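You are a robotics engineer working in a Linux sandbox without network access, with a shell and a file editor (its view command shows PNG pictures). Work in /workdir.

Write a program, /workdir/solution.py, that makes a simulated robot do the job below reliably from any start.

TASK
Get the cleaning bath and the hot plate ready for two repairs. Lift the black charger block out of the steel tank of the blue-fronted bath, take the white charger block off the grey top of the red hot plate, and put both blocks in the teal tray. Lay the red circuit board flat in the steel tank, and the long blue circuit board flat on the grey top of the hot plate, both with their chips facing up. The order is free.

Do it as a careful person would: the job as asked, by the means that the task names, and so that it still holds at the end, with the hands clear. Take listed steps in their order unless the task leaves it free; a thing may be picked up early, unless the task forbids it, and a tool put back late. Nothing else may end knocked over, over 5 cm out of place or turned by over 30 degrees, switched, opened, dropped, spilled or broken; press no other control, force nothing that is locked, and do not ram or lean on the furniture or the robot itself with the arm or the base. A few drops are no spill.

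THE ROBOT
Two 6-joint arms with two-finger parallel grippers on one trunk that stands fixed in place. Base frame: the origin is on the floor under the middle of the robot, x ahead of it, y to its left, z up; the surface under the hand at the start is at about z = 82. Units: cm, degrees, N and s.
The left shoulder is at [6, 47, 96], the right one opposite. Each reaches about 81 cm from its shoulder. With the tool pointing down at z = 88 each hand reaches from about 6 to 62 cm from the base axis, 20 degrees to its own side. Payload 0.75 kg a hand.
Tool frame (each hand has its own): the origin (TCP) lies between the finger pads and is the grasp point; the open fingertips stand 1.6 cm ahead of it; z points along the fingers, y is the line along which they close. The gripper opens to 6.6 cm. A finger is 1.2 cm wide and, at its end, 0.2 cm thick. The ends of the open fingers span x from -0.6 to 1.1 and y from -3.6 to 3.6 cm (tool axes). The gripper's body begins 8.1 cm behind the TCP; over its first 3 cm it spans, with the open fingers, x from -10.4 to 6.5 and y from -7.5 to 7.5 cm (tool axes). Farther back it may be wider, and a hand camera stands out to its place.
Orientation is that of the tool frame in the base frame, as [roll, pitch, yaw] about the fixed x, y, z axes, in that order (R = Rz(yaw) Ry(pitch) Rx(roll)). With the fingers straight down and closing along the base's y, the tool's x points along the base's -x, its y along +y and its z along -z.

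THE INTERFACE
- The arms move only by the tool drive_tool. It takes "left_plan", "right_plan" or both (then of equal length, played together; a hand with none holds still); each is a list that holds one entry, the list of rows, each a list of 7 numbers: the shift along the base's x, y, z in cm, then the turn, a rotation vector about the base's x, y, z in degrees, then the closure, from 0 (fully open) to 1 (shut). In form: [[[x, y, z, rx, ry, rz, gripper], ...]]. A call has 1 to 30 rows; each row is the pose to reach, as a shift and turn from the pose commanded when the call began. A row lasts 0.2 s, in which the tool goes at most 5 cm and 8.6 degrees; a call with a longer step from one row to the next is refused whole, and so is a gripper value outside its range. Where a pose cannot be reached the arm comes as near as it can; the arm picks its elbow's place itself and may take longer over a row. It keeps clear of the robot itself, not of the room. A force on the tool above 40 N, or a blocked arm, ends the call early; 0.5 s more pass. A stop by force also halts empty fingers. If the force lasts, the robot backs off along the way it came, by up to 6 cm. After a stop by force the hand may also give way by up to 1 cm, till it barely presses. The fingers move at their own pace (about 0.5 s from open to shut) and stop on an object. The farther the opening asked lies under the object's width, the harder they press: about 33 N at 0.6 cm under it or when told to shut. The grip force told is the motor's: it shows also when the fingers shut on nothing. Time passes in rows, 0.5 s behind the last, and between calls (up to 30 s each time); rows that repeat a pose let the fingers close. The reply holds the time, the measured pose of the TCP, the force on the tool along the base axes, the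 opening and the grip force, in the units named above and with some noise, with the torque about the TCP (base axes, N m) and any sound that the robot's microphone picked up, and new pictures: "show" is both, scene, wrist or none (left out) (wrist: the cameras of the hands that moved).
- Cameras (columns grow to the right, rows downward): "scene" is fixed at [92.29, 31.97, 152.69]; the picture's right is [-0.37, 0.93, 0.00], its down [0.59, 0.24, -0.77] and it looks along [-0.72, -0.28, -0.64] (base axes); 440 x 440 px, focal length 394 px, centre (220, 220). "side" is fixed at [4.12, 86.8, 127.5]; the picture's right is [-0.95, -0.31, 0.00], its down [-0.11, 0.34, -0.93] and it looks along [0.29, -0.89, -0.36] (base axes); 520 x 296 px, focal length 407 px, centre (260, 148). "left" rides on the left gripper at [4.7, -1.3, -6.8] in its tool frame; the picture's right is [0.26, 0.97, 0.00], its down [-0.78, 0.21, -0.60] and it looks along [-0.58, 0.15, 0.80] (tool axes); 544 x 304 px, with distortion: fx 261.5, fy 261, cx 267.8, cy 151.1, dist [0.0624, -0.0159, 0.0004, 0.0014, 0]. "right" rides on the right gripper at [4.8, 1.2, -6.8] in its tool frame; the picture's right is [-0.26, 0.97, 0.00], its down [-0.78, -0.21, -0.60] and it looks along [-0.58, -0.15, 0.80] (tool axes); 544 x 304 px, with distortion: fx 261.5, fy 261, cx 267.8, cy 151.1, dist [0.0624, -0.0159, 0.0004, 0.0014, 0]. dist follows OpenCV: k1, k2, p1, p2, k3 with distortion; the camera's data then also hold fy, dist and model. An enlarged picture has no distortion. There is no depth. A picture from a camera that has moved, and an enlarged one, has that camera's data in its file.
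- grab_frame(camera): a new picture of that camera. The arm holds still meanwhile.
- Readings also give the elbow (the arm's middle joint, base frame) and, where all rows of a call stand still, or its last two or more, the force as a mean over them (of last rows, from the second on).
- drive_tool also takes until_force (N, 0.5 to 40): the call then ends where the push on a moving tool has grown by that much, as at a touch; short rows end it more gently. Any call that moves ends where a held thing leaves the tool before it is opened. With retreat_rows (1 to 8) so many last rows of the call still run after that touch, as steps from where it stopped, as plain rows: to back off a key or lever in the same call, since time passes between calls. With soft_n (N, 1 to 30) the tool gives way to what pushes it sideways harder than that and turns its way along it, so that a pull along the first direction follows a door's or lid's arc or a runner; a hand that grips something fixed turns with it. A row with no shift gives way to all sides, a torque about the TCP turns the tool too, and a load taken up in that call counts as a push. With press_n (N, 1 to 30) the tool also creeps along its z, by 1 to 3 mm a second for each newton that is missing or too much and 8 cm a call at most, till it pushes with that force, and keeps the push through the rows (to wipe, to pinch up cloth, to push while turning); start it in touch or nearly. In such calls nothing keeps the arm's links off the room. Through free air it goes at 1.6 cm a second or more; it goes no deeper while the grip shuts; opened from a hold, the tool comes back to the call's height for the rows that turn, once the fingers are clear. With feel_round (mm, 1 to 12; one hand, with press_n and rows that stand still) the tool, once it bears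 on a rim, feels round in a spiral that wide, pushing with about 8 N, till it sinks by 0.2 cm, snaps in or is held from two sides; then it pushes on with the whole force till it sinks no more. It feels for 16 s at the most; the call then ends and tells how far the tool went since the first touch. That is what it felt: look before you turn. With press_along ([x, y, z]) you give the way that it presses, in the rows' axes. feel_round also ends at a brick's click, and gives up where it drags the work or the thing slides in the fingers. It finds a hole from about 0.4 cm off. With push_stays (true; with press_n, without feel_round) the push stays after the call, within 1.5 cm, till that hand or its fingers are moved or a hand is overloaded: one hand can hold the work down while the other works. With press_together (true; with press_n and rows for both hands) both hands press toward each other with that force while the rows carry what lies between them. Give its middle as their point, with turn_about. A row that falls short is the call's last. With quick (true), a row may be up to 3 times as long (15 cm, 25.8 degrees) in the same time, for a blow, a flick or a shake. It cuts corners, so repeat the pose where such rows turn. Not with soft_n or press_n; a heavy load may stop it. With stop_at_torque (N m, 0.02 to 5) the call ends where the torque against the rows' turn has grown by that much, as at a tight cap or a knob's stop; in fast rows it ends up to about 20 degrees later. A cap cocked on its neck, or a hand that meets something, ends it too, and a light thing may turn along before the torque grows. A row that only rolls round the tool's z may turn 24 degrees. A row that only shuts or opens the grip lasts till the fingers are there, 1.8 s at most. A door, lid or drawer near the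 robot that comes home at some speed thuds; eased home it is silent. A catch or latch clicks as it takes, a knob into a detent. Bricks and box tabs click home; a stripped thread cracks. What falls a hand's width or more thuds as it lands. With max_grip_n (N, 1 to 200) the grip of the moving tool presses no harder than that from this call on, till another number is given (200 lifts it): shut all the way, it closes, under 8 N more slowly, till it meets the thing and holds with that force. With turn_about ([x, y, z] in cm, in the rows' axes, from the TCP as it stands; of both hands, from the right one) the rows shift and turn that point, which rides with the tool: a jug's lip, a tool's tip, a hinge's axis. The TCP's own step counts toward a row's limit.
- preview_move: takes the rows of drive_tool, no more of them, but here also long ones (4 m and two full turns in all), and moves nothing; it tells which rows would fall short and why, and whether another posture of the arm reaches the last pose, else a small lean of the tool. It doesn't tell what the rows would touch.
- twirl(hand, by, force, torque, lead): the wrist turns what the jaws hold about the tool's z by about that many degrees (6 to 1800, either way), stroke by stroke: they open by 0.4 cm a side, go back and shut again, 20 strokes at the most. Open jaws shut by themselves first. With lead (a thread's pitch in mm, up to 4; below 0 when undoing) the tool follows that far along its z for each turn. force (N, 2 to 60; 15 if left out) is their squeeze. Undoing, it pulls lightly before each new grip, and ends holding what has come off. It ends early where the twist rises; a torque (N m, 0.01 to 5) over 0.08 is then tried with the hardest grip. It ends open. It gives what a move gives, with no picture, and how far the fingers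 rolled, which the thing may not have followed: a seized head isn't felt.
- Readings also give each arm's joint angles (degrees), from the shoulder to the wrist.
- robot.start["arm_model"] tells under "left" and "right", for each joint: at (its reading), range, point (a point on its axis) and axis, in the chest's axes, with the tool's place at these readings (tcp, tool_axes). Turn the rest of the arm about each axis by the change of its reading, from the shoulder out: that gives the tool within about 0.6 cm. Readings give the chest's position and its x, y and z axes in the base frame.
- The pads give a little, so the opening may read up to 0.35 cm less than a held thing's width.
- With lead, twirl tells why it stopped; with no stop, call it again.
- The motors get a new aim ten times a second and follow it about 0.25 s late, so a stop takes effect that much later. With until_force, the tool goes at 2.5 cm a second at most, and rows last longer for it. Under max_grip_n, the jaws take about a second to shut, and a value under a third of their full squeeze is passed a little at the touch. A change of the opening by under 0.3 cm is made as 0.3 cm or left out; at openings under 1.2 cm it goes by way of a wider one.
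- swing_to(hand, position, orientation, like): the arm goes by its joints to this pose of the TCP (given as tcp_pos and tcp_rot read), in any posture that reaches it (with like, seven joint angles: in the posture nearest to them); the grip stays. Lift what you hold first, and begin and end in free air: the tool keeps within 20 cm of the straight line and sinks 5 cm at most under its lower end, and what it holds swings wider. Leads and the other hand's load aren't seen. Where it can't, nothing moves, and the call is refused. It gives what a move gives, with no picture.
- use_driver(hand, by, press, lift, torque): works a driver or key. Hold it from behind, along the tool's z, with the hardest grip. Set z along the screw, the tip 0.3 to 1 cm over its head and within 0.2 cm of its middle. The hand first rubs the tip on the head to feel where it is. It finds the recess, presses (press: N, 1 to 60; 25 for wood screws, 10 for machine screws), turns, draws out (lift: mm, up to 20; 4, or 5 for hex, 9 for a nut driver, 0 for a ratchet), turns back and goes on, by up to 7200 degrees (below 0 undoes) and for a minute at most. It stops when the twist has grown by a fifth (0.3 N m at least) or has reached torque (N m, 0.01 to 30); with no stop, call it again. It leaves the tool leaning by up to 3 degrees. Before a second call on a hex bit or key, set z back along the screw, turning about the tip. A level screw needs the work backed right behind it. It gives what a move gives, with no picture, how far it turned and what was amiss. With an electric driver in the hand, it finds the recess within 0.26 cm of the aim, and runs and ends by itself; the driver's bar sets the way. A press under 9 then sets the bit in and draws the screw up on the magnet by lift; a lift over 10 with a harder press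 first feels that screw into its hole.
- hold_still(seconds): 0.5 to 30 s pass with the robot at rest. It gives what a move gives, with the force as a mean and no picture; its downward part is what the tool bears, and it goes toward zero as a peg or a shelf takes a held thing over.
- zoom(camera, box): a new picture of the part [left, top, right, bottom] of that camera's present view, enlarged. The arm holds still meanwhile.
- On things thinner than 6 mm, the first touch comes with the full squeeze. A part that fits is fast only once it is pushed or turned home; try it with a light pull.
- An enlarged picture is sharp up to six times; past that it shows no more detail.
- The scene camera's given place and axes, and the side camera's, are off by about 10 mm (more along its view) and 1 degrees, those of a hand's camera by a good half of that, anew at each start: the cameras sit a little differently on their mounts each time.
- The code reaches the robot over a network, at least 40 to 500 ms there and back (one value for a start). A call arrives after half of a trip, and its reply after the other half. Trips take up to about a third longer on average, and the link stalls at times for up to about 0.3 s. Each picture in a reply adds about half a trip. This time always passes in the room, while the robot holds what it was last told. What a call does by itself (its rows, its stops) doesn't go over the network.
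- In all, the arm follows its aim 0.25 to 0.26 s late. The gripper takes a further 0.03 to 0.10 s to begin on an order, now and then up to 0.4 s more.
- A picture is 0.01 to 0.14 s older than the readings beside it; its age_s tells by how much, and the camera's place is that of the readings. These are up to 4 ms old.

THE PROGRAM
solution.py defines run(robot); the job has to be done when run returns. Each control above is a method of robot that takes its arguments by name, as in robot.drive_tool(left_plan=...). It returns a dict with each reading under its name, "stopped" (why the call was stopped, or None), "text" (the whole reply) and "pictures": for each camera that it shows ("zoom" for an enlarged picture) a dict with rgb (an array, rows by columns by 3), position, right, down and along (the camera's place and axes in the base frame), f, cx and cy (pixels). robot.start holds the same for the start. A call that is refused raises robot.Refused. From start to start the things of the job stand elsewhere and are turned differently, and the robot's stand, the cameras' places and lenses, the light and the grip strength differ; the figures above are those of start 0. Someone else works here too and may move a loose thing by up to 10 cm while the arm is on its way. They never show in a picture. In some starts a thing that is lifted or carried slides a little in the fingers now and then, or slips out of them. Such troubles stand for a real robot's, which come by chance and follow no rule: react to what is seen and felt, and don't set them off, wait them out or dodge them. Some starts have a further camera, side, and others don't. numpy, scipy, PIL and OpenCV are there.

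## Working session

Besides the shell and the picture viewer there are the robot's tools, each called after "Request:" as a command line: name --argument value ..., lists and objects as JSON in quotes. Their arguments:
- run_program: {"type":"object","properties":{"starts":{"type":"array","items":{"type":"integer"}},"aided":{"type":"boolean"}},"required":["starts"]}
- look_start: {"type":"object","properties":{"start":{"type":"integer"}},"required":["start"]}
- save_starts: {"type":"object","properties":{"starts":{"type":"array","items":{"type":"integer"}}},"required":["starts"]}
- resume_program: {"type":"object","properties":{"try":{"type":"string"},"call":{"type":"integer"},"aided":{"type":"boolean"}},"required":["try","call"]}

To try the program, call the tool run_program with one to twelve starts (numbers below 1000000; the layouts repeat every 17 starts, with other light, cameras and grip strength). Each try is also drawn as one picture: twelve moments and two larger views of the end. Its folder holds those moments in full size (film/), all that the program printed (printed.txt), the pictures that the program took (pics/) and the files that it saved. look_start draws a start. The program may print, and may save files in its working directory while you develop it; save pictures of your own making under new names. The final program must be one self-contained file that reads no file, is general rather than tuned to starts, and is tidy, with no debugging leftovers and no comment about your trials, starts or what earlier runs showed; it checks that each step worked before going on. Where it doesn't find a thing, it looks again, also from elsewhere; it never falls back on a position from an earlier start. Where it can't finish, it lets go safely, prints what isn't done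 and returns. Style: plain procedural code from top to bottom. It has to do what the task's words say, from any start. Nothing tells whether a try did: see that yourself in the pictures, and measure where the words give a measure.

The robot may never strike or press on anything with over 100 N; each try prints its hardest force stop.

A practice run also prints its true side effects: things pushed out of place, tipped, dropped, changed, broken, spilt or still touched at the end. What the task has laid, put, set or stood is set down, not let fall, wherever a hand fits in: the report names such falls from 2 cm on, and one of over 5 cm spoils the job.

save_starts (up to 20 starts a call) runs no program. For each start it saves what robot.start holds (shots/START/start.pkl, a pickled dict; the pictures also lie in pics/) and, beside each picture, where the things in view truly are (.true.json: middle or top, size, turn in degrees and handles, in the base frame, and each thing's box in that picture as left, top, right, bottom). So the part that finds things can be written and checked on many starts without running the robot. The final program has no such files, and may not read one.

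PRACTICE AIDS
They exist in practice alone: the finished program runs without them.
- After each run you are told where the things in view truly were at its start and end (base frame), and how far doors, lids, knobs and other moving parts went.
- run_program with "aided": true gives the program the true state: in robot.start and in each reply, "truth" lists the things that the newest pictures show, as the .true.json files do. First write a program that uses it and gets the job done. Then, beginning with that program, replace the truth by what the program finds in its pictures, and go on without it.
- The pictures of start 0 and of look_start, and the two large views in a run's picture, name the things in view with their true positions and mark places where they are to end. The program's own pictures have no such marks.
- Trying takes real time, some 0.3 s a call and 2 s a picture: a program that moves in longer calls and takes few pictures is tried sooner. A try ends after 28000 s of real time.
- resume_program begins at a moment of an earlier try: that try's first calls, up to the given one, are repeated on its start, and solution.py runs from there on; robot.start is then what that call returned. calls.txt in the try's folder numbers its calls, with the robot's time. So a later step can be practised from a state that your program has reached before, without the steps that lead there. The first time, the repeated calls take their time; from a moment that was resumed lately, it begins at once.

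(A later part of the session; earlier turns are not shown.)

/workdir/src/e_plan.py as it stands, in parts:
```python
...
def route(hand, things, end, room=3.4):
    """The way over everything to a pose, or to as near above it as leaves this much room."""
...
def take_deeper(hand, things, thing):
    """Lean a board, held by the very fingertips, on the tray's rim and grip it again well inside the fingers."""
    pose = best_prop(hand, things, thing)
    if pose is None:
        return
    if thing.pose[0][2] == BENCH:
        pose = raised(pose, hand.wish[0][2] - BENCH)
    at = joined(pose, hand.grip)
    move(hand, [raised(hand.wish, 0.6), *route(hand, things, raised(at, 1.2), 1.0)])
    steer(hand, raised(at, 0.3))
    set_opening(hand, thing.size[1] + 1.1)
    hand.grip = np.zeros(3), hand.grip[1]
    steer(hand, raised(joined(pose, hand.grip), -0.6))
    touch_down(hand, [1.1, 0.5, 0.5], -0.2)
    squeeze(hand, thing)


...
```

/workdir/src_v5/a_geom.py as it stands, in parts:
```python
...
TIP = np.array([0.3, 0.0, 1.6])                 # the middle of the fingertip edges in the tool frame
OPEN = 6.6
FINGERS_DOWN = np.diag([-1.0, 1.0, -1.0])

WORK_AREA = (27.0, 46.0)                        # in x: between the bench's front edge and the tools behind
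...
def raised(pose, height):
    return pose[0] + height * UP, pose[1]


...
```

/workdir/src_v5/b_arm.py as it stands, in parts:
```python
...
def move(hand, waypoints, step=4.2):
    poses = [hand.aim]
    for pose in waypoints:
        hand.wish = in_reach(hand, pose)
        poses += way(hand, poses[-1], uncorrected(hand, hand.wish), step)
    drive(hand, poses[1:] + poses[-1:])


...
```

```bash
cd /workdir && cat src/c_find.py src/d_board.py; cat dev/trayway.py dev/x_trace.py dev/build.sh dev/dbg.py
```

```text
# ---------------------------------------------------------------- the things

def outline(length, width, height, shown=0, count=8):
    """Points along a level rectangle, as rows (x, y, z, edge direction, normal of the face that shows them).

    They are always in sight (shown 0), only from outside (1), or only from inside (-1).
    """
    rows = []
    for yaw, reach, run in ((0, length, width), (90, width, length), (180, length, width), (270, width, length)):
        out, along = spin(yaw)[:2, :2].T
        rows += [[*(out * reach / 2 + along * run * part), height, yaw + 90, *(shown * out)]
                 for part in np.linspace(-0.38, 0.38, count)]
    return np.array(rows)


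def area(xs, ys, zs, normal=(0, 0)):
    """Rows like those of outline for a grid of points."""
    return np.array([[x, y, z, 0, *normal] for x in xs for y in ys for z in zs], float)


def walls(length, width, thickness, top):
    x, y = (length - thickness) / 2, (width - thickness) / 2
    return [block for side in (-1, 1) for block in ((side * x, 0, thickness, width, top), (0, side * y, length, thickness, top))]


def make_shape(size, blocks, edges, patches, sure, marks=(), slope=0):
    """How a thing looks as it stands.

    blocks   the room it takes, as (x, y, length, width, top)
    edges    where it shows edges
    patches  (points, tint, share of them that must have it)
    sure     the likeness from which a match counts
    marks    (points, tint) that speak for it
    slope    how steeply it leans, with its x upward
    """
    points = [[x + u * length, y + v * width, z] for x, y, length, width, top in blocks
              for u in np.linspace(-0.5, 0.5, 7) for v in np.linspace(-0.5, 0.5, 5) for z in (0, top)]
    return dict(size=np.array(size), blocks=np.array(blocks, float), points=np.array(points), edges=np.vstack(edges),
                patches=patches, sure=sure, marks=marks, slope=slope)


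def make_thing(name, *shapes, yaws=180, floor=None):
    """What is known of a thing; its pose, once found, is that of the middle of its underside.

    shapes   how it looks upright, and then how it may look after a fall
    yaws     how far it may be turned either way
    floor    length, width and height of the surface that takes other things
    """
    return SimpleNamespace(name=name, shapes=shapes, **shapes[0], upright=True, yaws=yaws, floor=floor, pose=None, goal=None,
                           rise=0.0, laid=False, slides=0, doubted=[], blocked=[])


def charger_shape(length, width, height, body, sure, marks=()):
    """A charger's prongs lie along its x, or point up when it stands on its end."""
    top = area(np.multiply((-0.31, -0.19, 0.19, 0.31), length), np.multiply((-0.28, 0, 0.28), width), [height])
    blocks, patches = [(0, 0, length, width, height)], [(top, body, 0.6)]
    edges = [outline(length - 0.1, width - 0.1, height - 0.2), outline(length - 0.1, width - 0.1, 0.2, 1)]
    if height < length:
        blocks.append((0, 0, 7.4, 2.2, height / 2 + 0.3))
        patches = [(top, body, 0.75), (top, "plain", 0.7)]
    if height < width:
        edges.append(area(np.linspace(3.1, 4.0, 5), (-0.9, 0.9), [1.3]))
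    return make_shape((length, width, height), blocks, edges, patches, sure, marks)


def make_charger(name, body, ink):
    lettering = [(area([0], np.linspace(-0.9, 0.9, 7), [2.6]), ink)]
    prongs = [(area((-0.95, 0.95), [0], (5.4, 5.7, 6.0)), ink)] if body == "pale" else []
    return make_thing(name, charger_shape(5.2, 4.0, 2.6, body, 0.55, lettering), charger_shape(5.2, 4.0, 2.6, body, 0.5),
                      charger_shape(5.2, 2.6, 4.0, body, 0.55), charger_shape(4.0, 2.6, 5.2, body, 0.6, prongs))


def board_shape(colour, face_up, slope=0):
    """A board shows its colour between the chips on its face, and a grey shield there on its back."""
    size = 9.6, 4.6, 0.5
    border = np.vstack([area(np.linspace(-3.6, 1.6, 6), (-1.9, 1.9), [0.16]), area([-3.4], (-1, 0, 1), [0.16])])
    middle = np.vstack([area([-1.4], (0.3, 1.2), [0.16]), area([0], (-1.3, 1.3), [0.16]), area([1.4], (-1.2, 0, 1.2), [0.16])])
    label, edges = area((2.5, 3.5), (-1.2, -0.2, 0.8), [0.16]), outline(9.6, 4.6, 0.16, count=10)
    for rows in (border, middle, label, edges):
        rows[:, :3] = rows[:, :3] @ turn([0, -slope, 0]).T + size[0] / 2 * np.sin(np.radians(abs(slope))) * UP
    if face_up:
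        return make_shape(size, [(0, 0, *size)], [edges], [(border, colour, 0.7), (middle, colour, 0.6)], 0.68, [(label, "lighter")], slope)
    return make_shape(size, [(0, 0, *size)], [edges], [(border, colour, 0.7), (middle, "grey", 0.6)], 0.6)


def make_board(name, colour):
    """After a fall a board may lie on its face, or lean with either end on the tray's rim."""
    return make_thing(name, board_shape(colour, True), board_shape(colour, False), board_shape(colour, True, 17), board_shape(colour, True, -17))


def make_things():
    things = SimpleNamespace(
        black=make_charger("black charger", "dark", "lighter"), white=make_charger("white charger", "pale", "darker"),
        red=make_board("red board", "red"), blue=make_board("blue board", "blue"),
        tray=make_thing("tray", make_shape(
            (13.0, 20.0, 2.6), walls(13, 20, 0.5, 2.6),
            [outline(13, 20, 2.6, -1), outline(12.6, 19.6, 2.6, 1, 4), outline(12.6, 19.6, 0.1, 1)],
            [(outline(12.2, 19.2, 2.5), "teal", 0.97), (outline(8, 14, 0.3), "teal", 0.3)], 0.55),
            yaws=90, floor=(13.0, 20.0, 0.4)),
        bath=make_thing("bath", make_shape(
            (17.5, 21.5, 14.6), walls(17.5, 21.5, 2.3, 14.6) + [(0, 0, 17.5, 21.5, 9.2), (-9.7, 0, 2.4, 19, 6.5)],
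            [outline(17.5, 21.5, 14.3), outline(13.9, 17.7, 14.3), outline(12.4, 16.4, 9.2, -1), outline(17.3, 21.3, 0.9, 1)],
            [(outline(16, 20, 14.4), "grey", 0.7)], 0.36, [(area([-8.8], np.linspace(-8, 8, 9), (2.5, 4.5, 6.5), (-1, 0)), "blue")]),
            yaws=42, floor=(13.2, 17.2, 9.2)),
        plate=make_thing("hot plate", make_shape(
            (18.0, 17.0, 9.2), [(0, 0, 18, 17, 7.4), (0, 0, 16.4, 15.4, 9.2), (-10, 0, 2.6, 16, 5.5)],
            [outline(16.4, 15.4, 9.2, -1), outline(16.4, 15.4, 8.4, 1), outline(18, 17, 0.6, 1)],
            [(outline(13, 12, 9.2), "grey", 0.7), (outline(17.6, 16.6, 7.1, 1), "red", 0.3)], 0.42),
            yaws=42, floor=(16.4, 15.4, 9.2)))
    things.black.goal = things.white.goal = things.tray
    things.red.goal, things.blue.goal = things.bath, things.plate
    return things


def is_board(thing):
    return thing.size[2] < 1


def within(holder, points, margin=0.0):
    return np.all(abs(local(holder.pose, points)[..., :2]) < np.array(holder.floor[:2]) / 2 - margin, axis=-1)


def ground(things, points):
    """The height of the surface that a small thing would lie on at each point."""
    heights = np.full(np.shape(points)[:-1], BENCH)
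    for holder in (things.tray, things.bath, things.plate):
        if holder.pose:
            heights = np.where(within(holder, points), BENCH + holder.floor[2], heights)
    return heights


def settle(things, thing, match):
    """Note where a thing has been found; what lies in it has come along."""
    for other in vars(things).values():
        if thing.floor and thing.pose and other.goal and other.pose and within(thing, other.pose[0]):
            other.pose = joined(match.pose, relative(thing.pose, other.pose))
    thing.pose, thing.rise = match.pose, max(match.rise, 0.0)


# ---------------------------------------------------------------- finding things in pictures

def tints(rgb, bright, scale):
    """Where a top view has each tint."""
    red, green, blue = cv2.split(cv2.GaussianBlur(rgb.clip(0), (0, 0), 1.2) + 4)
    level = np.log(green + 20)
    fine, middling, coarse = (cv2.GaussianBlur(level, (0, 0), width * scale) for width in (0.1, 0.25, 0.7))
    grey = np.maximum.reduce([red, green, blue]) < 1.4 * np.minimum.reduce([red, green, blue])
    return dict(red=(red > 1.3 * green) & (red > 1.3 * blue), blue=(blue > 1.15 * green) & (blue > 1.3 * red),
                teal=(green > 1.35 * red) & (blue < 1.3 * green) & (blue > 0.75 * green), grey=grey,
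                dark=green < 0.42 * bright, pale=grey & (green > 0.6 * bright),
                plain=cv2.morphologyEx(fine, cv2.MORPH_GRADIENT, np.ones((5, 5))) < 0.12,
                lighter=((middling - coarse) / 0.05).clip(-1, 1), darker=((coarse - middling) / 0.035).clip(-1, 1))


def edge_field(rgb, blur):
    """Edges as complex numbers: twice their direction, and a size of 1 along the middle of a clear one."""
    level = cv2.GaussianBlur(np.log(rgb.clip(0) + 20), (0, 0), blur)
    down, across = np.gradient(level * blur, axis=(0, 1))
    power, cosine, sine = (cv2.GaussianBlur(part.mean(2), (0, 0), 0.6 * blur) for part in
                           (down ** 2 + across ** 2, down ** 2 - across ** 2, -2 * down * across))
    return (cosine + 1j * sine) / (cv2.dilate(power, np.ones([int(4 * blur) | 1] * 2)) + 0.012 ** 2)


def make_plan(view, thing, spots):
    """The view as from straight above, at the height of the thing's top, with its tints and edges."""
    radius = np.linalg.norm(thing.size[:2]) / 2
    scale = max(36 / radius, 4.0)
    middle = (spots.max(0) + spots.min(0)) / 2 + thing.size[2] * UP
    points = middle + grid(np.ptp(spots, axis=0)[:2] + 2 * (1.3 * radius + thing.size[2]), scale)
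    rgb, clear = top_view(view, points)
    return SimpleNamespace(
        camera=view.pose[0], corner=points[0, 0], scale=scale,
        clear=cv2.erode(clear.astype(np.uint8), np.ones((5, 5)), borderValue=0) > 0,
        layers=dict(tints(rgb, np.percentile(view.rgb[..., 1], 92), scale),
                    rough=edge_field(rgb, radius * scale / 14), sharp=edge_field(rgb, 1.4)))


def read_off(plans, layer, rows, spots, yaw):
    """For a thing at each spot: the sum of a layer over its points, how many are seen, and how many should be."""
    axes, sums = spin(yaw), np.zeros((3, len(spots)))
    normals = rows[:, 4:] @ axes[:2, :2].T
    for plan in plans:
        x, y, z = (np.float32(plan.camera[i] - spots[:, i, None]) - np.float32(rows[:, :3] @ axes[i]) for i in range(3))
        shown = x * normals[:, 0] + y * normals[:, 1] >= 0
        stretch = plan.scale * (plan.camera[2] - plan.corner[2]) / z
        column, row = ((plan.scale * (plan.camera[i] - plan.corner[i]) + 0.5 - offset * stretch)
                       .astype(int).clip(0, plan.clear.shape[1 - i] - 1) for i, offset in enumerate((x, y)))
        seen, values = shown & plan.clear[row, column], plan.layers[layer][row, column]
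        if np.iscomplexobj(values):
            values = (values * np.exp(-2j * np.radians(rows[:, 3] + yaw))).real
        sums += (values * seen).sum(1), seen.sum(1), shown.sum(1)
    return sums


def likeness(plans, layer, thing, spots, yaw):
    """How much the views look like the thing at each spot, and what share of its edges they show."""
    total, seen, shown = read_off(plans, layer, thing.edges, spots, yaw)
    score = total / (0.7 * seen + 0.3 * shown)
    for rows, tint in thing.marks:
        score += 0.2 * read_off(plans, tint, rows, spots, yaw)[0] / len(rows) / len(plans)
    for rows, tint, share in thing.patches:
        total, count, _ = read_off(plans, tint, rows, spots, yaw)
        score *= np.minimum((total + 1) / (share * count + 1), 1)
    return score, seen / shown


def find(views, things, thing, centre, reach, yaws=None):
    """The best match for a thing within reach of centre, turned by one of the yaws.

    In a single view it may seem to stand a little above or below the ground, as the camera's height is not known exactly.
    """
    radius = np.linalg.norm(thing.size[:2]) / 2
    everywhere = grid([2 * reach] * 2, 12 / radius).reshape(-1, 3) + centre
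    everywhere[:, 2] = ground(things, everywhere) if thing.goal else BENCH
    everywhere = everywhere[everywhere[:, 0] < BACK]
    yaws = np.arange(-thing.yaws, thing.yaws, 6) if yaws is None else yaws
    rises = np.arange(-1.2, 1.7, 0.4) if len(views) == 1 else np.zeros(1)
    best = SimpleNamespace(score=0.0, share=0.0, pose=None, rise=0.0)
    for height in np.unique(everywhere[:, 2]):
        spots = everywhere[everywhere[:, 2] == height]
        plans = [make_plan(view, thing, spots) for view in views]
        rows, tint, _ = thing.patches[0]
        total, seen, shown = read_off(plans, tint, rows, spots, 0)
        spots = spots[(total >= 0.25 * seen) & (seen >= 0.2 * shown)]
        scores = np.array([likeness(plans, "rough", thing, spots, yaw)[0] for yaw in yaws])
        for _ in range(6 if len(spots) else 0):
            turned, index = np.unravel_index(scores.argmax(), scores.shape)
            scores[np.ix_(abs(wrap(yaws - yaws[turned])) < 15, np.linalg.norm(spots - spots[index], axis=1) < radius / 6.5)] = -1
            sight = plans[0].camera - spots[index]
            near = (grid([radius / 4] * 2, plans[0].scale)[..., None, :] + spots[index] + np.outer(rises, sight / sight[2])).reshape(-1, 3)
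            for yaw in yaws[turned] + np.arange(-6, 7):
                score, share = likeness(plans, "sharp", thing, near, yaw)
                score -= 0.7 / radius ** 2 * abs(near[:, 2] - height)
                top = score.argmax()
                if score[top] > best.score:
                    best = SimpleNamespace(score=score[top], share=share[top], rise=near[top, 2] - height,
                                           pose=(np.r_[near[top, :2], height], spin(yaw) @ turn([0, -thing.slope, 0])))
    return best


def recognise(view, things, thing, centre, reach):
    """The best match for a thing near centre, in whichever shape fits best; a board can lean only on the tray."""
    matches = []
    for shape in thing.shapes:
        match = find([view], things, SimpleNamespace(**{**vars(thing), **shape}), centre, reach)
        match.shape, match.merit, match.upright = shape, match.score / shape["sure"], not matches
        if not shape["slope"] or match.pose and within(things.tray, placed(match.pose, [4.8 * np.sign(shape["slope"]), 0, 0]), -1.5):
            matches.append(match)
        if matches[0].merit > 1.15 and not is_board(thing):
            break
    return max(matches, key=lambda match: match.merit)


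def changed_spots(before, now, things):
    """The spots of the bench, clear of the appliances, where two pictures of the fixed camera differ most."""
    points = grid((34, 100), 4) + [40, 0, BENCH + 1.5]
    ratio = np.log((top_view(now, points)[0].clip(0) + 20) / (top_view(before, points)[0].clip(0) + 20))
    change = abs(cv2.GaussianBlur(ratio - np.median(ratio, (0, 1)), (0, 0), 1.5)).max(2)
    change = cv2.GaussianBlur(np.minimum(change, 0.3), (0, 0), 6)
    sight = now.pose[0] - points
    in_sight = ground(things, points + 9 * sight / sight[..., 2:]) < BENCH + 5
    peaks = (change == cv2.dilate(change, np.ones((31, 31)))) & (change > 0.06) & in_sight
    return list(points[peaks][np.argsort(-change[peaks])[:3]])


def find_rings(view, pose, leeway):
    """The pixels of a board's four gold rings near where the pose has them, and how well each matches."""
    scale = 30
    radius = np.linalg.norm(grid((0.75, 0.75), scale), axis=-1)
    ring = cv2.GaussianBlur(((radius > 0.12) & (radius < 0.26)).astype(np.float32), (0, 0), 1.5)
    patch = grid([2 * leeway + 0.8] * 2, scale)
    pixels, scores = [], []
    for centre in BOARD_RINGS:
        rgb, clear = top_view(view, placed(pose, patch + centre))
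        gold = np.minimum(rgb[..., 0], rgb[..., 1]) - 0.6 * rgb[..., 2]
        strength, likeness = (cv2.matchTemplate(gold, ring, way) for way in (cv2.TM_CCOEFF, cv2.TM_CCOEFF_NORMED))
        likeness *= cv2.matchTemplate(1 - clear.astype(np.float32), (radius < 0.3).astype(np.float32), cv2.TM_CCORR) < 0.5
        merit = (strength * likeness.clip(0) ** 2)[1:-1, 1:-1]
        row, column = np.add(np.unravel_index(merit.argmax(), merit.shape), 1)
        fine = [np.clip(0.5 * (a - c) / min(a - 2 * b + c, -1e-6), -1, 1) for a, b, c in
                (strength[row, column - 1:column + 2], strength[row - 1:row + 2, column])]
        offset = (np.add([column, row], fine) - len(strength) // 2) / scale
        pixels.append(project(view, placed(pose, centre + [*offset, 0.0])))
        scores.append(likeness[row, column])
    return np.array(pixels), np.array(scores)


def fit_board(view, pose):
    """The full pose of a board from its four rings, or None if they do not bear it out."""
    for leeway in (0.7, 0.25):
        pixels, scores = find_rings(view, pose, leeway)
        if scores.min() < 0.4:
            return None
        start = pose
        fit = least_squares(lambda change: np.r_[(project(view, placed(nudged(start, change), BOARD_RINGS)) - pixels).ravel(),
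                                                 0.01 * change[3:5]], np.zeros(6))
        pose = nudged(start, fit.x)
    return pose if abs(fit.fun[:8]).max() < 0.35 else None


def fit_flaws(hand, sightings):
    """Work out the arm's flaws from sightings of one level board; tells how far the worst of them is off."""
    spread = np.r_[[2.5] * 6, [0.4] * 3, [0.7] * 3, 0.3]
    noise = np.array([0.2, 0.2, 0.15, 0.5, 0.5, 0.3])
    effects = [flaw_effects(hand, reading) for reading, _ in sightings]
    last = joined(corrected(hand, sightings[-1][0]), sightings[-1][1])

    def misses(values):
        board = np.r_[values[13:15], BENCH], spin(values[15])
        return np.concatenate([(difference(joined(board, inverse(seen)), reading) - effect @ values[:13]) / noise
                               for (reading, seen), effect in zip(sightings, effects)] + [values[:13] / spread])

    fit = least_squares(misses, np.r_[hand.flaws, last[0][:2], heading(last[1])], loss="soft_l1", f_scale=2.0)
    hand.flaws = fit.x[:13]
    return abs(fit.fun[:-13]).max()
import pickle,sys,glob,numpy as np
for f in sorted(glob.glob(sys.argv[1]+'/views.pkl')):
    d=pickle.load(open(f,'rb')); last=None; out=[]; pc=0
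    for v in d['views']:
        t=[np.array(t['centre'][:2]) for t in v.truth or [] if t['name']=='job tray']
        if t:
            if last is not None and np.linalg.norm(t[0]-last)>float(sys.argv[2]): out.append(f'{pc}-{v.call}:{(t[0]-last).round(1).tolist()}')
            last=t[0]; pc=v.call
    print(f.split('/')[-2],*out)

# ---- experiment: true places after each move of the regrip
TR = dict(on=0)
_drive0, _deeper0, _carry0 = drive, take_deeper, carry
def trace(hand):
    hand.robot.grab_frame(camera='scene')
    b = min((t for t in D.truth if t['name'] == 'logic board'), key=lambda t: np.linalg.norm(np.array(t['centre']) - hand_pose(hand)[0]))
    p = hand_pose(hand)
    say('TR hand', ps(p), 'lean', round(np.degrees(np.arccos(-p[1][2, 2]))), 'aim', ps(corrected(hand, hand.aim)), 'gap', gap(hand), 'board', b['centre'], b['yaw'], b['tilt'], 'tray', [(t['centre'][:2], t['yaw']) for t in D.truth if t['name'] == 'job tray'])
def drive(hand, poses, openings=None):
    try: _drive0(hand, poses, openings)
    finally:
        if TR['on']: trace(hand)
def take_deeper(hand, things, thing):
    TR['on'] = 1; trace(hand)
    try: _deeper0(hand, things, thing)
    finally: TR['on'] = 0
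def carry(hand, things, pose):
    r = _carry0(hand, things, pose); trace(hand); return r
cd /workdir
if [ "$1" = final ]; then cat src/*.py > solution.py; else cat src/*.py dev/dbg.py $1 > solution.py; fi
python3 -m py_compile solution.py && wc -l solution.py


# ================================================================ DEBUG
import pickle, traceback, time
np.set_printoptions(precision=2, suppress=True, linewidth=200)
D = SimpleNamespace(views=[], finds=[], truth=None, clock=0, calls=0, log=[])
class Spy:
    def __init__(s, r):
        s.r, s.start, s.Refused = r, r.start, r.Refused; D.truth = r.start.get('truth'); D.truth0 = D.truth
    def __getattr__(s, n):
        def f(**kw):
            r = getattr(s.r, n)(**kw); D.calls += 1
            if r.get('truth'): D.truth = r['truth']
            D.clock = r.get('clock', D.clock)
            if n == 'drive_tool':
                D.log.append((D.calls, {k: v for k, v in r.items() if k not in ('pictures', 'truth')}, kw))
                if r['stopped'] or 'short' in r['text'] or 'sound' in r['text'].lower() or 'heard' in r['text'].lower():
                    say('!! TEXT', [l for l in r['text'].split('\n') if not l.startswith(('left_', 'right_', 'chest', 'clock', 'stops so')) and 'joints allow' not in l]); D.summary.append('!' + (r['stopped'] or ('-' * 30 + ('short' if 'short' in r['text'] else 'heard')))[30:60])
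            return r
        return f
def say(*a): print(f'[{D.calls:3d} {D.clock:5.0f}]', *a)
def ps(p): return 'None' if p is None else f'({p[0][0]:.1f},{p[0][1]:.1f},{p[0][2]:.1f}|{heading(p[1]):.0f})'
def wrapf(name, after=None, before=None):
    f = globals()[name]
    def g(*a, **k):
        if before: before(*a)
        t = time.process_time(); r = f(*a, **k); D.dt = time.process_time() - t
        if after: after(r, *a)
        return r
    globals()[name] = g
wrapf('slide', lambda *a: D.summary.append('slid'))
def _look(v, hand):
    v.index, v.hand, v.truth, v.call, v.load = len(D.views), hand.name, D.truth, D.calls, hand.load and hand.load.name; D.views.append(v)
def _find(r, views, things, thing, centre, reach, yaws=None):
    D.finds.append(dict(views=[(v.index, v.pose) for v in views], thing=thing.name, centre=centre, reach=reach, r=r, poses={k: t.pose for k, t in vars(things).items()}))
    say(f'  find {thing.name} v{[v.index for v in views]} r{reach} {r.score:.2f}/{r.share:.2f}', ps(r.pose), f'rise {r.rise:.1f} {D.dt:.1f}s')
def _steer(r, hand, pose, *a):
    n = hand.name; say('    steer', ps(pose), 'err', difference(hand_pose(hand), pose), 'F', hand.reply[n + '_force'])
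wrapf('look', _look); wrapf('find', _find); wrapf('steer', _steer)
wrapf('set_opening', lambda r, h, o: say('    opening', round(o, 1), 'gap', gap(h), h.reply[h.name + '_finger_force'], ps(hand_pose(h))))
wrapf('travel', lambda r, h, t, e: say('    travel', h.name, ps(e), '->', ps(h.wish), 'err', difference(hand_pose(h), h.wish), 'gap', gap(h)))
wrapf('find_mount', lambda r, h, v: say('mount', r, difference(h.mount, h.given_mount)))
wrapf('fit_flaws', lambda r, h, s: say('  flaws', len(s), round(r, 1), h.flaws))
wrapf('best_grip', lambda r, *a: say(f'grip {r[0]:.1f}', r[1] and (r[1][0], heading(r[1][1]).round(), np.degrees(np.arcsin((spin(-heading(r[1][1])) @ r[1][1])[0, 2])).round()), r[2], f'{D.dt:.1f}s'))
wrapf('best_slide', lambda r, *a: say(f'slide {r[0]:.1f}', ps(r[1]), r[2], f'{D.dt:.1f}s'))
wrapf('confirm', lambda r, h, ts, t: r or (say('NOT CONFIRMED', t.name), D.summary.append('moved? ' + t.name)))
wrapf('touch_down', lambda r, h, d, p: say('    touched at', ps(hand_pose(h)), 'F', h.reply[h.name + '_force']), lambda h, d, p: say('    touch from', ps(hand_pose(h)), 'err', difference(hand_pose(h), h.wish), 'F', h.reply[h.name + '_force']))
wrapf('carry', lambda r, h, ts, p: say('    carried', round(r, 2)))
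wrapf('squeeze', lambda r, h, o: say('    squeezed', gap(h), h.reply[h.name + '_finger_force'], ps(hand_pose(h)), 'F', h.reply[h.name + '_force']))
wrapf('let_go', lambda r, h, t: say('let go'))
wrapf('put', None, lambda h, ts, t: say('put', t.name, 'grip', h.grip[0], 'cost', round(best_place(h, ts, t, h.grip)[0], 1)))
wrapf('deliver', lambda r, h, ts, t, g: (say('DELIVERED' if r else 'FAILED', t.name, ps(t.pose)), D.summary.append(f"{t.name}:{'ok' if r else 'FAILED'}")))
D.summary = []
wrapf('changed_spots', lambda r, *a: (say('CHANGED', np.round(r, 0).tolist()), D.summary.append('diff')))
wrapf('best_prop', lambda r, h, ts, t: say('prop', ps(r), r and ps(joined(r, h.grip)), 'from', ps(h.wish)))
def _deep(r, h, ts, t):
    if 'PEEK' in globals(): look(h); say('DEEP', ps(hand_pose(h)), [(x['centre'], x['tilt']) for x in D.truth if x['name'] == 'logic board' and x['tilt'] > 3])
wrapf('take_deeper', _deep)
_run = run
def run(robot):
    try: _run(Spy(robot))
    except Exception: print(traceback.format_exc()); D.summary.append('CRASH')
    for v in D.views: v.rgb = v.rgb.astype('u1'); v.clear = v.clear.astype('u1')
    pickle.dump(dict(views=D.views, finds=D.finds, truth=D.truth0, log=D.log), open('views.pkl', 'wb'))
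    print(' ' * 2400, D.summary, D.calls, 'calls', len(D.views), 'pictures')
```

```bash
cd /workdir && python3 - <<'E'
import re
p='src/e_plan.py'; s=open(p).read()
old="""    move(hand, [raised(hand.wish, 0.6), *route(hand, things, raised(at, 1.2), 1.0)])
"""
new="""    move(hand, [raised(hand.wish, 0.6), *(raised(step, SAG) for step in route(hand, things, raised(at, 1.2), 1.0))])
"""
assert old in s
open(p,'w').write(s.replace(old,new))
p='src/a_geom.py'; s=open(p).read()
old="OPEN = 6.6\n"
new="OPEN = 6.6\nSAG = 1.3                                       # how far the soft joints leave a rising hand below its command\n"
open(p,'w').write(s.replace(old,new,1))
E
sh dev/build.sh; python3 -c "print([ (n, n%17) for n in (544,561,578,595,545,546,547,548,549,550)])"
```

```text
1234 solution.py
[(544, 0), (561, 0), (578, 0), (595, 0), (545, 1), (546, 2), (547, 3), (548, 4), (549, 5), (550, 6)]
```

Request:
run_program --starts '[544,561,578,595,545,546,547,548]' --aided true

```text
start 544: the program ran to its end; ended at 476 s after 267 calls; force stops 0; side effects: none; picture: runs/028_start544/film.png
truly, at the start (base frame, cm): wall charger middle [36.6, 38.1, 92.5], turned -92.0 degrees; job tray middle [42.0, 10.5, 83.4], turned 1.0 degrees; wall charger middle [42.3, -25.5, 92.5], turned -34.0 degrees; logic board middle [31.4, 6.2, 82.2], turned 177.0 degrees; ultrasonic bath tank top [36.7, 38.0, 91.2], turned -90.0 degrees; logic board middle [30.5, -7.5, 82.2], turned 76.0 degrees; preheater plate top [39.0, -24.0, 91.2], turned -90.0 degrees; ultrasonic bath middle [36.8, 38.0, 89.3], turned -90.0 degrees; preheater middle [39.0, -24.0, 86.6], turned -90.0 degrees; preheater heat dial middle [28.9, -24.3, 85.6], turned to 0.0 degrees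 (shut 0.0, open 240.0); tweezers middle [52.0, -13.0, 82.4], turned -80.0 degrees; mended lead right plug middle [53.0, -2.6, 82.6], turned -88.0 degrees; mended lead right half middle [52.9, 3.6, 82.4]; mended lead left plug middle [52.0, 23.6, 82.6], turned -88.0 degrees; preheater power switch middle [29.6, -30.5, 86.0], turned to -12.0 degrees (shut -12.0, open 12.0); mended lead left half middle [52.1, 17.3, 82.4]
truly, at the end (base frame, cm): wall charger middle [41.7, 15.8, 83.7], turned -137.0 degrees; job tray middle [41.9, 10.6, 83.2], turned 0.0 degrees; wall charger middle [41.9, 6.4, 83.7], turned 3.0 degrees; logic board middle [36.2, 38.5, 91.4], turned -87.0 degrees; ultrasonic bath tank top [36.7, 38.1, 91.2], turned -90.0 degrees; logic board middle [39.7, -24.0, 91.4], turned 50.0 degrees; preheater plate top [39.0, -24.0, 91.2], turned -90.0 degrees; ultrasonic bath middle [36.8, 38.1, 89.3], turned -90.0 degrees; preheater power switch middle [29.6, -30.5, 86.0], turned to -12.0 degrees (shut -12.0, open 12.0); preheater heat dial middle [29.0, -24.3, 85.6], turned to 0.0 degrees (shut 0.0, open 240.0); preheater middle [39.0, -24.0, 86.6], turned -90.0 degrees; ultrasonic bath cord middle [43.8, 48.0, 83.1]; ultrasonic bath plug middle [43.1, 57.0, 84.1], turned -88.0 degrees; screwdriver middle [50.7, -32.2, 82.6], turned 0.0 degrees; preheater cord middle [51.1, -28.8, 83.7]; preheater plug middle [56.0, -34.0, 84.3], turned -90.0 degrees
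truly, parts that move: preheater heat dial turns from 0 (shut) to 240 (open) degrees: 0 at the start, 0 to 0 on the way, 0 at the end; preheater power switch turns from -12 (shut) to 12 (open) degrees: -12 at the start, -12 to -12 on the way, -12 at the end; ultrasonic bath start button slides from 0 (shut) to 3 (open) mm: -0 at the start, -0 to -0 on the way, -0 at the end; ultrasonic bath time dial turns from 0 (shut) to 240 (open) degrees: 120 at the start, 120 to 120 on the way, 120 at the end; ultrasonic bath stop button slides from 0 (shut) to 3 (open) mm: -0 at the start, -0 to -0 on the way, -0 at the end; board holder screw knob turns from 0 (shut) to 630 (open) degrees: 0 at the start, 0 to 0 on the way, 0 at the end; board holder jaw slides from 0 (shut) to 14 (open) mm: 0 at the start, 0 to 0 on the way, 0 at the end
                                                                                                                                                                                                                                                                                                                                                                                                                                                                                                                                                                                                                                                                                                                                                                                                                                                                                                                                                                                                                                                                                                                                                                                                                                                                                                                                                                                                                                                                                                                                                                                                                      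                                                                                                                                                                                                                                                                                                                                                                                                                                                                                                                                                                                                                                                                                                                                                                                             ['white charger:ok', 'blue board:ok', 'black charger:ok', 'slid', 'red board:ok', 'white charger:ok', 'blue board:ok', 'black charger:ok', 'red board:ok'] 267 calls 57 pictures

start 561: the program ran to its end; ended at 452 s after 281 calls; force stops 0; side effects: none; picture: runs/028_start561/film.png
truly, at the start (base frame, cm): wall charger middle [36.6, 38.1, 92.5], turned -92.0 degrees; job tray middle [42.0, 10.5, 83.4], turned 1.0 degrees; wall charger middle [42.3, -25.5, 92.5], turned -34.0 degrees; logic board middle [31.4, 6.2, 82.2], turned 177.0 degrees; ultrasonic bath tank top [36.7, 38.0, 91.2], turned -90.0 degrees; logic board middle [30.5, -7.5, 82.2], turned 76.0 degrees; preheater plate top [39.0, -24.0, 91.2], turned -90.0 degrees; preheater middle [39.0, -24.0, 86.6], turned -90.0 degrees; preheater heat dial middle [28.9, -24.3, 85.6], turned to 0.0 degrees (shut 0.0, open 240.0); ultrasonic bath stop button middle [27.8, 30.4, 87.0], slid to -0.0 (shut 0.0, open 0.3); ultrasonic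 bath middle [36.8, 38.0, 89.3], turned -90.0 degrees; ultrasonic bath start button middle [27.8, 34.0, 87.0], slid to -0.0 (shut 0.0, open 0.3); preheater power switch middle [29.6, -30.5, 86.0], turned to -12.0 degrees (shut -12.0, open 12.0); tweezers middle [52.0, -13.0, 82.4], turned -80.0 degrees; ultrasonic bath time dial middle [27.0, 39.0, 86.5], turned to 120.0 degrees (shut 0.0, open 240.0); mended lead right plug middle [53.0, -2.6, 82.6], turned -88.0 degrees
truly, at the end (base frame, cm): wall charger middle [41.6, 16.3, 83.8], turned -138.0 degrees; job tray middle [42.0, 10.5, 83.4], turned 1.0 degrees; wall charger middle [42.4, 6.6, 83.8], turned 1.0 degrees; logic board middle [35.7, 38.8, 91.4], turned -89.0 degrees; ultrasonic bath tank top [36.7, 38.1, 91.2], turned -90.0 degrees; logic board middle [39.6, -23.3, 91.4], turned -11.0 degrees; preheater plate top [39.0, -24.0, 91.2], turned -90.0 degrees; ultrasonic bath start button middle [27.8, 34.0, 87.0], slid to -0.0 (shut 0.0, open 0.3); ultrasonic bath time dial middle [27.0, 39.0, 86.5], turned to 120.0 degrees (shut 0.0, open 240.0); ultrasonic bath stop button middle [27.8, 30.4, 87.0], slid to -0.0 (shut 0.0, open 0.3); ultrasonic bath middle [36.7, 38.1, 89.3], turned -90.0 degrees; preheater power switch middle [29.6, -30.5, 86.0], turned to -12.0 degrees (shut -12.0, open 12.0); preheater heat dial middle [28.9, -24.3, 85.6], turned to 0.0 degrees (shut 0.0, open 240.0); preheater middle [39.0, -24.0, 86.6], turned -90.0 degrees; ultrasonic bath cord middle [43.8, 48.0, 83.0]; ultrasonic bath plug middle [42.9, 57.2, 84.1], turned -86.0 degrees
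truly, parts that move: preheater heat dial turns from 0 (shut) to 240 (open) degrees: 0 at the start, 0 to 0 on the way, 0 at the end; ultrasonic bath stop button slides from 0 (shut) to 3 (open) mm: -0 at the start, -0 to -0 on the way, -0 at the end; ultrasonic bath start button slides from 0 (shut) to 3 (open) mm: -0 at the start, -0 to -0 on the way, -0 at the end; preheater power switch turns from -12 (shut) to 12 (open) degrees: -12 at the start, -12 to -12 on the way, -12 at the end; ultrasonic bath time dial turns from 0 (shut) to 240 (open) degrees: 120 at the start, 120 to 120 on the way, 120 at the end; board holder screw knob turns from 0 (shut) to 630 (open) degrees: 0 at the start, 0 to 0 on the way, 0 at the end
                                                                                                                                                                                                                                                                                                                                                                                                                                                                                                                                                                                                                                                                                                                                                                                                                                                                                                                                                                                                                                                                                                                                                                                                                                                                                                                                                                                                                                                                                                                                                                                                                                                                                                                              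                                                                                                                                                                                                                                                                                                                                                                                                                                                                                                                                                                                                                                                  ['white charger:ok', '!: the held thing left the tool', 'blue board:ok', 'black charger:ok', 'slid', 'red board:ok', 'white charger:ok', 'blue board:ok', 'black charger:ok', 'red board:ok'] 281 calls 61 pictures

start 578: the program ran to its end; ended at 454 s after 274 calls; force stops 0; side effects: none; picture: runs/028_start578/film.png
truly, at the start (base frame, cm): wall charger middle [36.6, 38.1, 92.5], turned -92.0 degrees; job tray middle [42.0, 10.5, 83.4], turned 1.0 degrees; wall charger middle [42.3, -25.5, 92.5], turned -34.0 degrees; logic board middle [31.4, 6.2, 82.2], turned 177.0 degrees; ultrasonic bath tank top [36.7, 38.0, 91.2], turned -90.0 degrees; logic board middle [30.5, -7.5, 82.2], turned 76.0 degrees; preheater plate top [39.0, -24.0, 91.2], turned -90.0 degrees; preheater middle [39.0, -24.0, 86.6], turned -90.0 degrees; ultrasonic bath middle [36.8, 38.0, 89.3], turned -90.0 degrees; preheater heat dial middle [28.9, -24.3, 85.6], turned to 0.0 degrees (shut 0.0, open 240.0); mended lead left plug middle [52.0, 23.6, 82.6], turned -88.0 degrees; mended lead left half middle [52.1, 17.3, 82.4]; tweezers middle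 [52.0, -13.0, 82.4], turned -80.0 degrees; preheater power switch middle [29.6, -30.5, 86.0], turned to -12.0 degrees (shut -12.0, open 12.0); sleeved splice middle [52.5, 10.5, 82.6], turned -88.0 degrees; mended lead right plug middle [53.0, -2.6, 82.6], turned -88.0 degrees
truly, at the end (base frame, cm): wall charger middle [41.9, 15.9, 83.7], turned -142.0 degrees; job tray middle [41.8, 10.8, 83.2], turned -1.0 degrees; wall charger middle [41.8, 6.6, 83.7], turned -1.0 degrees; logic board middle [35.3, 38.7, 91.4], turned -88.0 degrees; ultrasonic bath tank top [36.7, 38.1, 91.2], turned -90.0 degrees; logic board middle [40.2, -24.6, 91.4], turned 48.0 degrees; preheater plate top [39.0, -24.0, 91.2], turned -90.0 degrees; ultrasonic bath middle [36.8, 38.1, 89.3], turned -90.0 degrees; preheater power switch middle [29.6, -30.5, 86.0], turned to -12.0 degrees (shut -12.0, open 12.0); preheater heat dial middle [28.9, -24.3, 85.6], turned to 0.0 degrees (shut 0.0, open 240.0); preheater middle [39.0, -24.0, 86.6], turned -90.0 degrees; ultrasonic bath cord middle [43.9, 48.1, 83.4]; ultrasonic bath plug middle [43.6, 57.1, 84.2], turned -87.0 degrees; screwdriver middle [50.7, -32.2, 82.6], turned 0.0 degrees; preheater cord middle [51.1, -28.8, 83.7]; preheater plug middle [56.0, -34.0, 84.3], turned -90.0 degrees
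truly, parts that move: preheater heat dial turns from 0 (shut) to 240 (open) degrees: 0 at the start, 0 to 0 on the way, 0 at the end; preheater power switch turns from -12 (shut) to 12 (open) degrees: -12 at the start, -12 to -12 on the way, -12 at the end; ultrasonic bath start button slides from 0 (shut) to 3 (open) mm: -0 at the start, -0 to -0 on the way, -0 at the end; ultrasonic bath time dial turns from 0 (shut) to 240 (open) degrees: 120 at the start, 120 to 120 on the way, 120 at the end; ultrasonic bath stop button slides from 0 (shut) to 3 (open) mm: -0 at the start, -0 to -0 on the way, -0 at the end; board holder screw knob turns from 0 (shut) to 630 (open) degrees: 0 at the start, 0 to 0 on the way, 0 at the end; board holder jaw slides from 0 (shut) to 14 (open) mm: 0 at the start, 0 to 0 on the way, 0 at the end
                                                                                                                                                                                                                                                                                                                                                                                                                                                                                                                                                                                                                                                                                                                                                                                                                                                                                                                                                                                                                                                                                                                                                                                                                                                                                                                                                                                                                                                                                                                                                                                                                      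                                                                                                                                                                                                                                                                                                                                                                                                                                                                                                                                                                                                                                                                                                                                                                                             ['white charger:ok', 'blue board:ok', 'black charger:ok', 'slid', 'red board:ok', 'white charger:ok', 'blue board:ok', 'black charger:ok', 'red board:ok'] 274 calls 58 pictures

start 595: the program ran to its end; ended at 441 s after 278 calls; force stops 0; side effects: none; picture: runs/028_start595/film.png
truly, at the start (base frame, cm): wall charger middle [36.6, 38.1, 92.5], turned -92.0 degrees; job tray middle [42.0, 10.5, 83.4], turned 1.0 degrees; wall charger middle [42.3, -25.5, 92.5], turned -34.0 degrees; logic board middle [31.4, 6.2, 82.2], turned 177.0 degrees; ultrasonic bath tank top [36.7, 38.0, 91.2], turned -90.0 degrees; logic board middle [30.5, -7.5, 82.2], turned 76.0 degrees; preheater plate top [39.0, -24.0, 91.2], turned -90.0 degrees; preheater middle [39.0, -24.0, 86.6], turned -90.0 degrees; preheater heat dial middle [28.9, -24.3, 85.6], turned to 0.0 degrees (shut 0.0, open 240.0); ultrasonic bath stop button middle [27.8, 30.4, 87.0], slid to -0.0 (shut 0.0, open 0.3); preheater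 power switch middle [29.6, -30.5, 86.0], turned to -12.0 degrees (shut -12.0, open 12.0); ultrasonic bath start button middle [27.8, 34.0, 87.0], slid to -0.0 (shut 0.0, open 0.3); tweezers middle [52.0, -13.0, 82.4], turned -80.0 degrees; ultrasonic bath middle [36.8, 38.0, 89.3], turned -90.0 degrees; mended lead right plug middle [53.0, -2.6, 82.6], turned -88.0 degrees; ultrasonic bath time dial middle [27.0, 39.0, 86.5], turned to 120.0 degrees (shut 0.0, open 240.0)
truly, at the end (base frame, cm): wall charger middle [40.5, 15.6, 83.8], turned -135.0 degrees; job tray middle [41.4, 10.1, 83.4], turned 5.0 degrees; wall charger middle [41.5, 4.8, 83.8], turned 6.0 degrees; logic board middle [37.2, 38.8, 91.4], turned -88.0 degrees; ultrasonic bath tank top [36.7, 38.1, 91.2], turned -90.0 degrees; logic board middle [37.9, -23.4, 91.4], turned 59.0 degrees; preheater plate top [39.0, -24.0, 91.2], turned -90.0 degrees; ultrasonic bath start button middle [27.8, 34.0, 87.0], slid to -0.0 (shut 0.0, open 0.3); ultrasonic bath time dial middle [27.0, 39.0, 86.5], turned to 120.0 degrees (shut 0.0, open 240.0); ultrasonic bath stop button middle [27.8, 30.4, 87.0], slid to -0.0 (shut 0.0, open 0.3); ultrasonic bath middle [36.8, 38.1, 89.3], turned -90.0 degrees; preheater power switch middle [29.6, -30.5, 86.0], turned to -12.0 degrees (shut -12.0, open 12.0); preheater heat dial middle [28.9, -24.3, 85.6], turned to 0.0 degrees (shut 0.0, open 240.0); preheater middle [39.0, -24.0, 86.6], turned -90.0 degrees; ultrasonic bath cord middle [43.9, 48.1, 83.4]; ultrasonic bath plug middle [43.6, 57.1, 84.2], turned -88.0 degrees
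truly, parts that move: preheater heat dial turns from 0 (shut) to 240 (open) degrees: 0 at the start, 0 to 0 on the way, 0 at the end; ultrasonic bath stop button slides from 0 (shut) to 3 (open) mm: -0 at the start, -0 to -0 on the way, -0 at the end; preheater power switch turns from -12 (shut) to 12 (open) degrees: -12 at the start, -12 to -12 on the way, -12 at the end; ultrasonic bath start button slides from 0 (shut) to 3 (open) mm: -0 at the start, -0 to -0 on the way, -0 at the end; ultrasonic bath time dial turns from 0 (shut) to 240 (open) degrees: 120 at the start, 120 to 120 on the way, 120 at the end; board holder screw knob turns from 0 (shut) to 630 (open) degrees: 0 at the start, 0 to 0 on the way, 0 at the end
                                                                                                                                                                                                                                                                                                                                                                                                                                                                                                                                                                                                                                                                                                                                                                                                                                                                                                                                                                                                                                                                                                                                                                                                                                                                                                                                                                                                                                                                                                                                                                                                                                                                                                                              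                                                                                                                                                                                                                                                                                                                                                                                                                                                                                                                                                                                                                                                         ['white charger:ok', 'slid', 'blue board:ok', 'black charger:ok', 'moved? red board', 'slid', 'red board:ok', 'white charger:ok', 'blue board:ok', 'black charger:ok', 'red board:ok'] 278 calls 60 pictures

start 545: the program ran to its end; ended at 400 s after 252 calls; force stops 0; side effects: none; picture: runs/028_start545/film.png
truly, at the start (base frame, cm): wall charger middle [41.6, 33.1, 92.5], turned -92.0 degrees; job tray middle [46.0, 5.0, 83.2], turned 0.0 degrees; wall charger middle [38.5, -31.2, 92.5], turned -146.0 degrees; logic board middle [32.4, 6.8, 82.2], turned 145.0 degrees; ultrasonic bath tank top [41.7, 33.1, 91.2], turned -90.0 degrees; logic board middle [32.0, -12.8, 82.2], turned 161.0 degrees; preheater plate top [44.0, -29.0, 91.2], turned -90.0 degrees; ultrasonic bath stop button middle [32.8, 25.4, 87.0], slid to -0.0 (shut 0.0, open 0.3); preheater heat dial middle [34.0, -29.3, 85.6], turned to 0.0 degrees (shut 0.0, open 240.0); ultrasonic bath start button middle [32.8, 29.0, 87.0], slid to -0.0 (shut 0.0, open 0.3); preheater middle [44.0, -29.0, 86.6], turned -90.0 degrees; preheater power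 switch middle [34.6, -35.5, 86.0], turned to -12.0 degrees (shut -12.0, open 12.0); ultrasonic bath middle [41.7, 33.1, 89.3], turned -90.0 degrees; ultrasonic bath time dial middle [32.0, 34.0, 86.5], turned to 120.0 degrees (shut 0.0, open 240.0); tweezers middle [57.0, -18.0, 82.4], turned -80.0 degrees; mended lead right plug middle [58.0, -7.6, 82.6], turned -88.0 degrees
truly, at the end (base frame, cm): wall charger middle [44.8, 9.7, 83.7], turned -128.0 degrees; job tray middle [45.4, 5.2, 83.2], turned -1.0 degrees; wall charger middle [45.9, -0.3, 83.7], turned 179.0 degrees; logic board middle [42.8, 33.6, 91.4], turned -87.0 degrees; ultrasonic bath tank top [41.7, 33.1, 91.2], turned -90.0 degrees; logic board middle [43.5, -30.1, 91.4], turned 130.0 degrees; preheater plate top [44.2, -29.0, 91.2], turned -90.0 degrees; ultrasonic bath time dial middle [32.0, 34.0, 86.5], turned to 120.0 degrees (shut 0.0, open 240.0); preheater power switch middle [34.8, -35.5, 86.0], turned to -12.0 degrees (shut -12.0, open 12.0); ultrasonic bath start button middle [32.8, 29.0, 87.0], slid to -0.0 (shut 0.0, open 0.3); preheater heat dial middle [34.1, -29.4, 85.6], turned to 0.0 degrees (shut 0.0, open 240.0); ultrasonic bath stop button middle [32.8, 25.4, 87.0], slid to -0.0 (shut 0.0, open 0.3); ultrasonic bath middle [41.8, 33.1, 89.3], turned -90.0 degrees; preheater middle [44.2, -29.0, 86.6], turned -90.0 degrees; ultrasonic bath cord middle [48.9, 43.1, 83.4]; ultrasonic bath plug middle [48.5, 52.1, 84.2], turned -88.0 degrees
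truly, parts that move: ultrasonic bath stop button slides from 0 (shut) to 3 (open) mm: -0 at the start, -0 to -0 on the way, -0 at the end; preheater heat dial turns from 0 (shut) to 240 (open) degrees: 0 at the start, 0 to 0 on the way, 0 at the end; ultrasonic bath start button slides from 0 (shut) to 3 (open) mm: -0 at the start, -0 to -0 on the way, -0 at the end; preheater power switch turns from -12 (shut) to 12 (open) degrees: -12 at the start, -12 to -12 on the way, -12 at the end; ultrasonic bath time dial turns from 0 (shut) to 240 (open) degrees: 120 at the start, 120 to 120 on the way, 120 at the end; board holder screw knob turns from 0 (shut) to 630 (open) degrees: 0 at the start, 0 to 0 on the way, 0 at the end
                                                                                                                                                                                                                                                                                                                                                                                                                                                                                                                                                                                                                                                                                                                                                                                                                                                                                                                                                                                                                                                                                                                                                                                                                                                                                                                                                                                                                                                                                                                                                                                                                                                                                                                              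                                                                                                                                                                                                                                                                                                                                                                                                                                                                                                                                                                                                                                                                                             ['white charger:ok', 'blue board:ok', 'black charger:ok', 'red board:ok', 'white charger:ok', 'blue board:ok', 'black charger:ok', 'red board:ok'] 252 calls 53 pictures

start 546: the program ran to its end; ended at 415 s after 251 calls; force stops 0; side effects: none; picture: runs/028_start546/film.png
truly, at the start (base frame, cm): wall charger middle [36.6, 33.1, 92.5], turned -92.0 degrees; job tray middle [41.0, 5.0, 83.2], turned 0.0 degrees; wall charger middle [38.5, -31.1, 92.5], turned -33.0 degrees; logic board middle [28.0, 7.5, 82.2], turned 18.0 degrees; ultrasonic bath tank top [36.7, 33.1, 91.2], turned -90.0 degrees; logic board middle [27.2, -8.3, 82.2], turned -26.0 degrees; preheater plate top [39.0, -29.0, 91.2], turned -90.0 degrees; preheater middle [39.0, -29.0, 86.6], turned -90.0 degrees; preheater heat dial middle [29.0, -29.3, 85.6], turned to 0.0 degrees (shut 0.0, open 240.0); preheater power switch middle [29.6, -35.5, 86.0], turned to -12.0 degrees (shut -12.0, open 12.0); ultrasonic bath stop button middle [27.8, 25.4, 87.0], slid to -0.0 (shut 0.0, open 0.3); tweezers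 middle [52.0, -18.0, 82.4], turned -80.0 degrees; ultrasonic bath start button middle [27.8, 29.0, 87.0], slid to -0.0 (shut 0.0, open 0.3); mended lead right plug middle [53.0, -7.6, 82.6], turned -88.0 degrees; pry tool middle [56.0, -18.9, 82.3], turned -94.0 degrees; ultrasonic bath middle [36.7, 33.1, 89.3], turned -90.0 degrees
truly, at the end (base frame, cm): wall charger middle [40.3, 10.4, 83.7], turned -130.0 degrees; job tray middle [40.9, 5.1, 83.2], turned -1.0 degrees; wall charger middle [41.5, 0.7, 83.7], turned -1.0 degrees; logic board middle [35.8, 33.6, 91.4], turned 91.0 degrees; ultrasonic bath tank top [36.7, 33.1, 91.2], turned -90.0 degrees; logic board middle [38.9, -30.1, 91.4], turned -60.0 degrees; preheater plate top [39.0, -29.0, 91.2], turned -90.0 degrees; ultrasonic bath start button middle [27.8, 29.0, 87.0], slid to -0.0 (shut 0.0, open 0.3); preheater power switch middle [29.6, -35.5, 86.0], turned to -12.0 degrees (shut -12.0, open 12.0); preheater heat dial middle [29.0, -29.3, 85.6], turned to 0.0 degrees (shut 0.0, open 240.0); ultrasonic bath stop button middle [27.8, 25.4, 87.0], slid to -0.0 (shut 0.0, open 0.3); ultrasonic bath middle [36.8, 33.1, 89.3], turned -90.0 degrees; preheater middle [39.0, -29.0, 86.6], turned -90.0 degrees; ultrasonic bath cord middle [43.7, 43.0, 83.0]; ultrasonic bath plug middle [42.8, 52.1, 84.0], turned -86.0 degrees; preheater cord middle [51.1, -33.8, 83.7]
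truly, parts that move: preheater heat dial turns from 0 (shut) to 240 (open) degrees: 0 at the start, 0 to 0 on the way, 0 at the end; preheater power switch turns from -12 (shut) to 12 (open) degrees: -12 at the start, -12 to -12 on the way, -12 at the end; ultrasonic bath stop button slides from 0 (shut) to 3 (open) mm: -0 at the start, -0 to -0 on the way, -0 at the end; ultrasonic bath start button slides from 0 (shut) to 3 (open) mm: -0 at the start, -0 to -0 on the way, -0 at the end; ultrasonic bath time dial turns from 0 (shut) to 240 (open) degrees: 120 at the start, 120 to 120 on the way, 120 at the end; board holder screw knob turns from 0 (shut) to 630 (open) degrees: 0 at the start, 0 to 0 on the way, 0 at the end; board holder jaw slides from 0 (shut) to 14 (open) mm: 0 at the start, 0 to 0 on the way, 0 at the end
                                                                                                                                                                                                                                                                                                                                                                                                                                                                                                                                                                                                                                                                                                                                                                                                                                                                                                                                                                                                                                                                                                                                                                                                                                                                                                                                                                                                                                                                                                                                                                                                                      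                                                                                                                                                                                                                                                                                                                                                                                                                                                                                                                                                                                                                                                                                                                                                                                                     ['white charger:ok', 'blue board:ok', 'black charger:ok', 'red board:ok', 'white charger:ok', 'blue board:ok', 'black charger:ok', 'red board:ok'] 251 calls 53 pictures

start 547: the program ran to its end; ended at 404 s after 243 calls; force stops 0; side effects: none; picture: runs/028_start547/film.png
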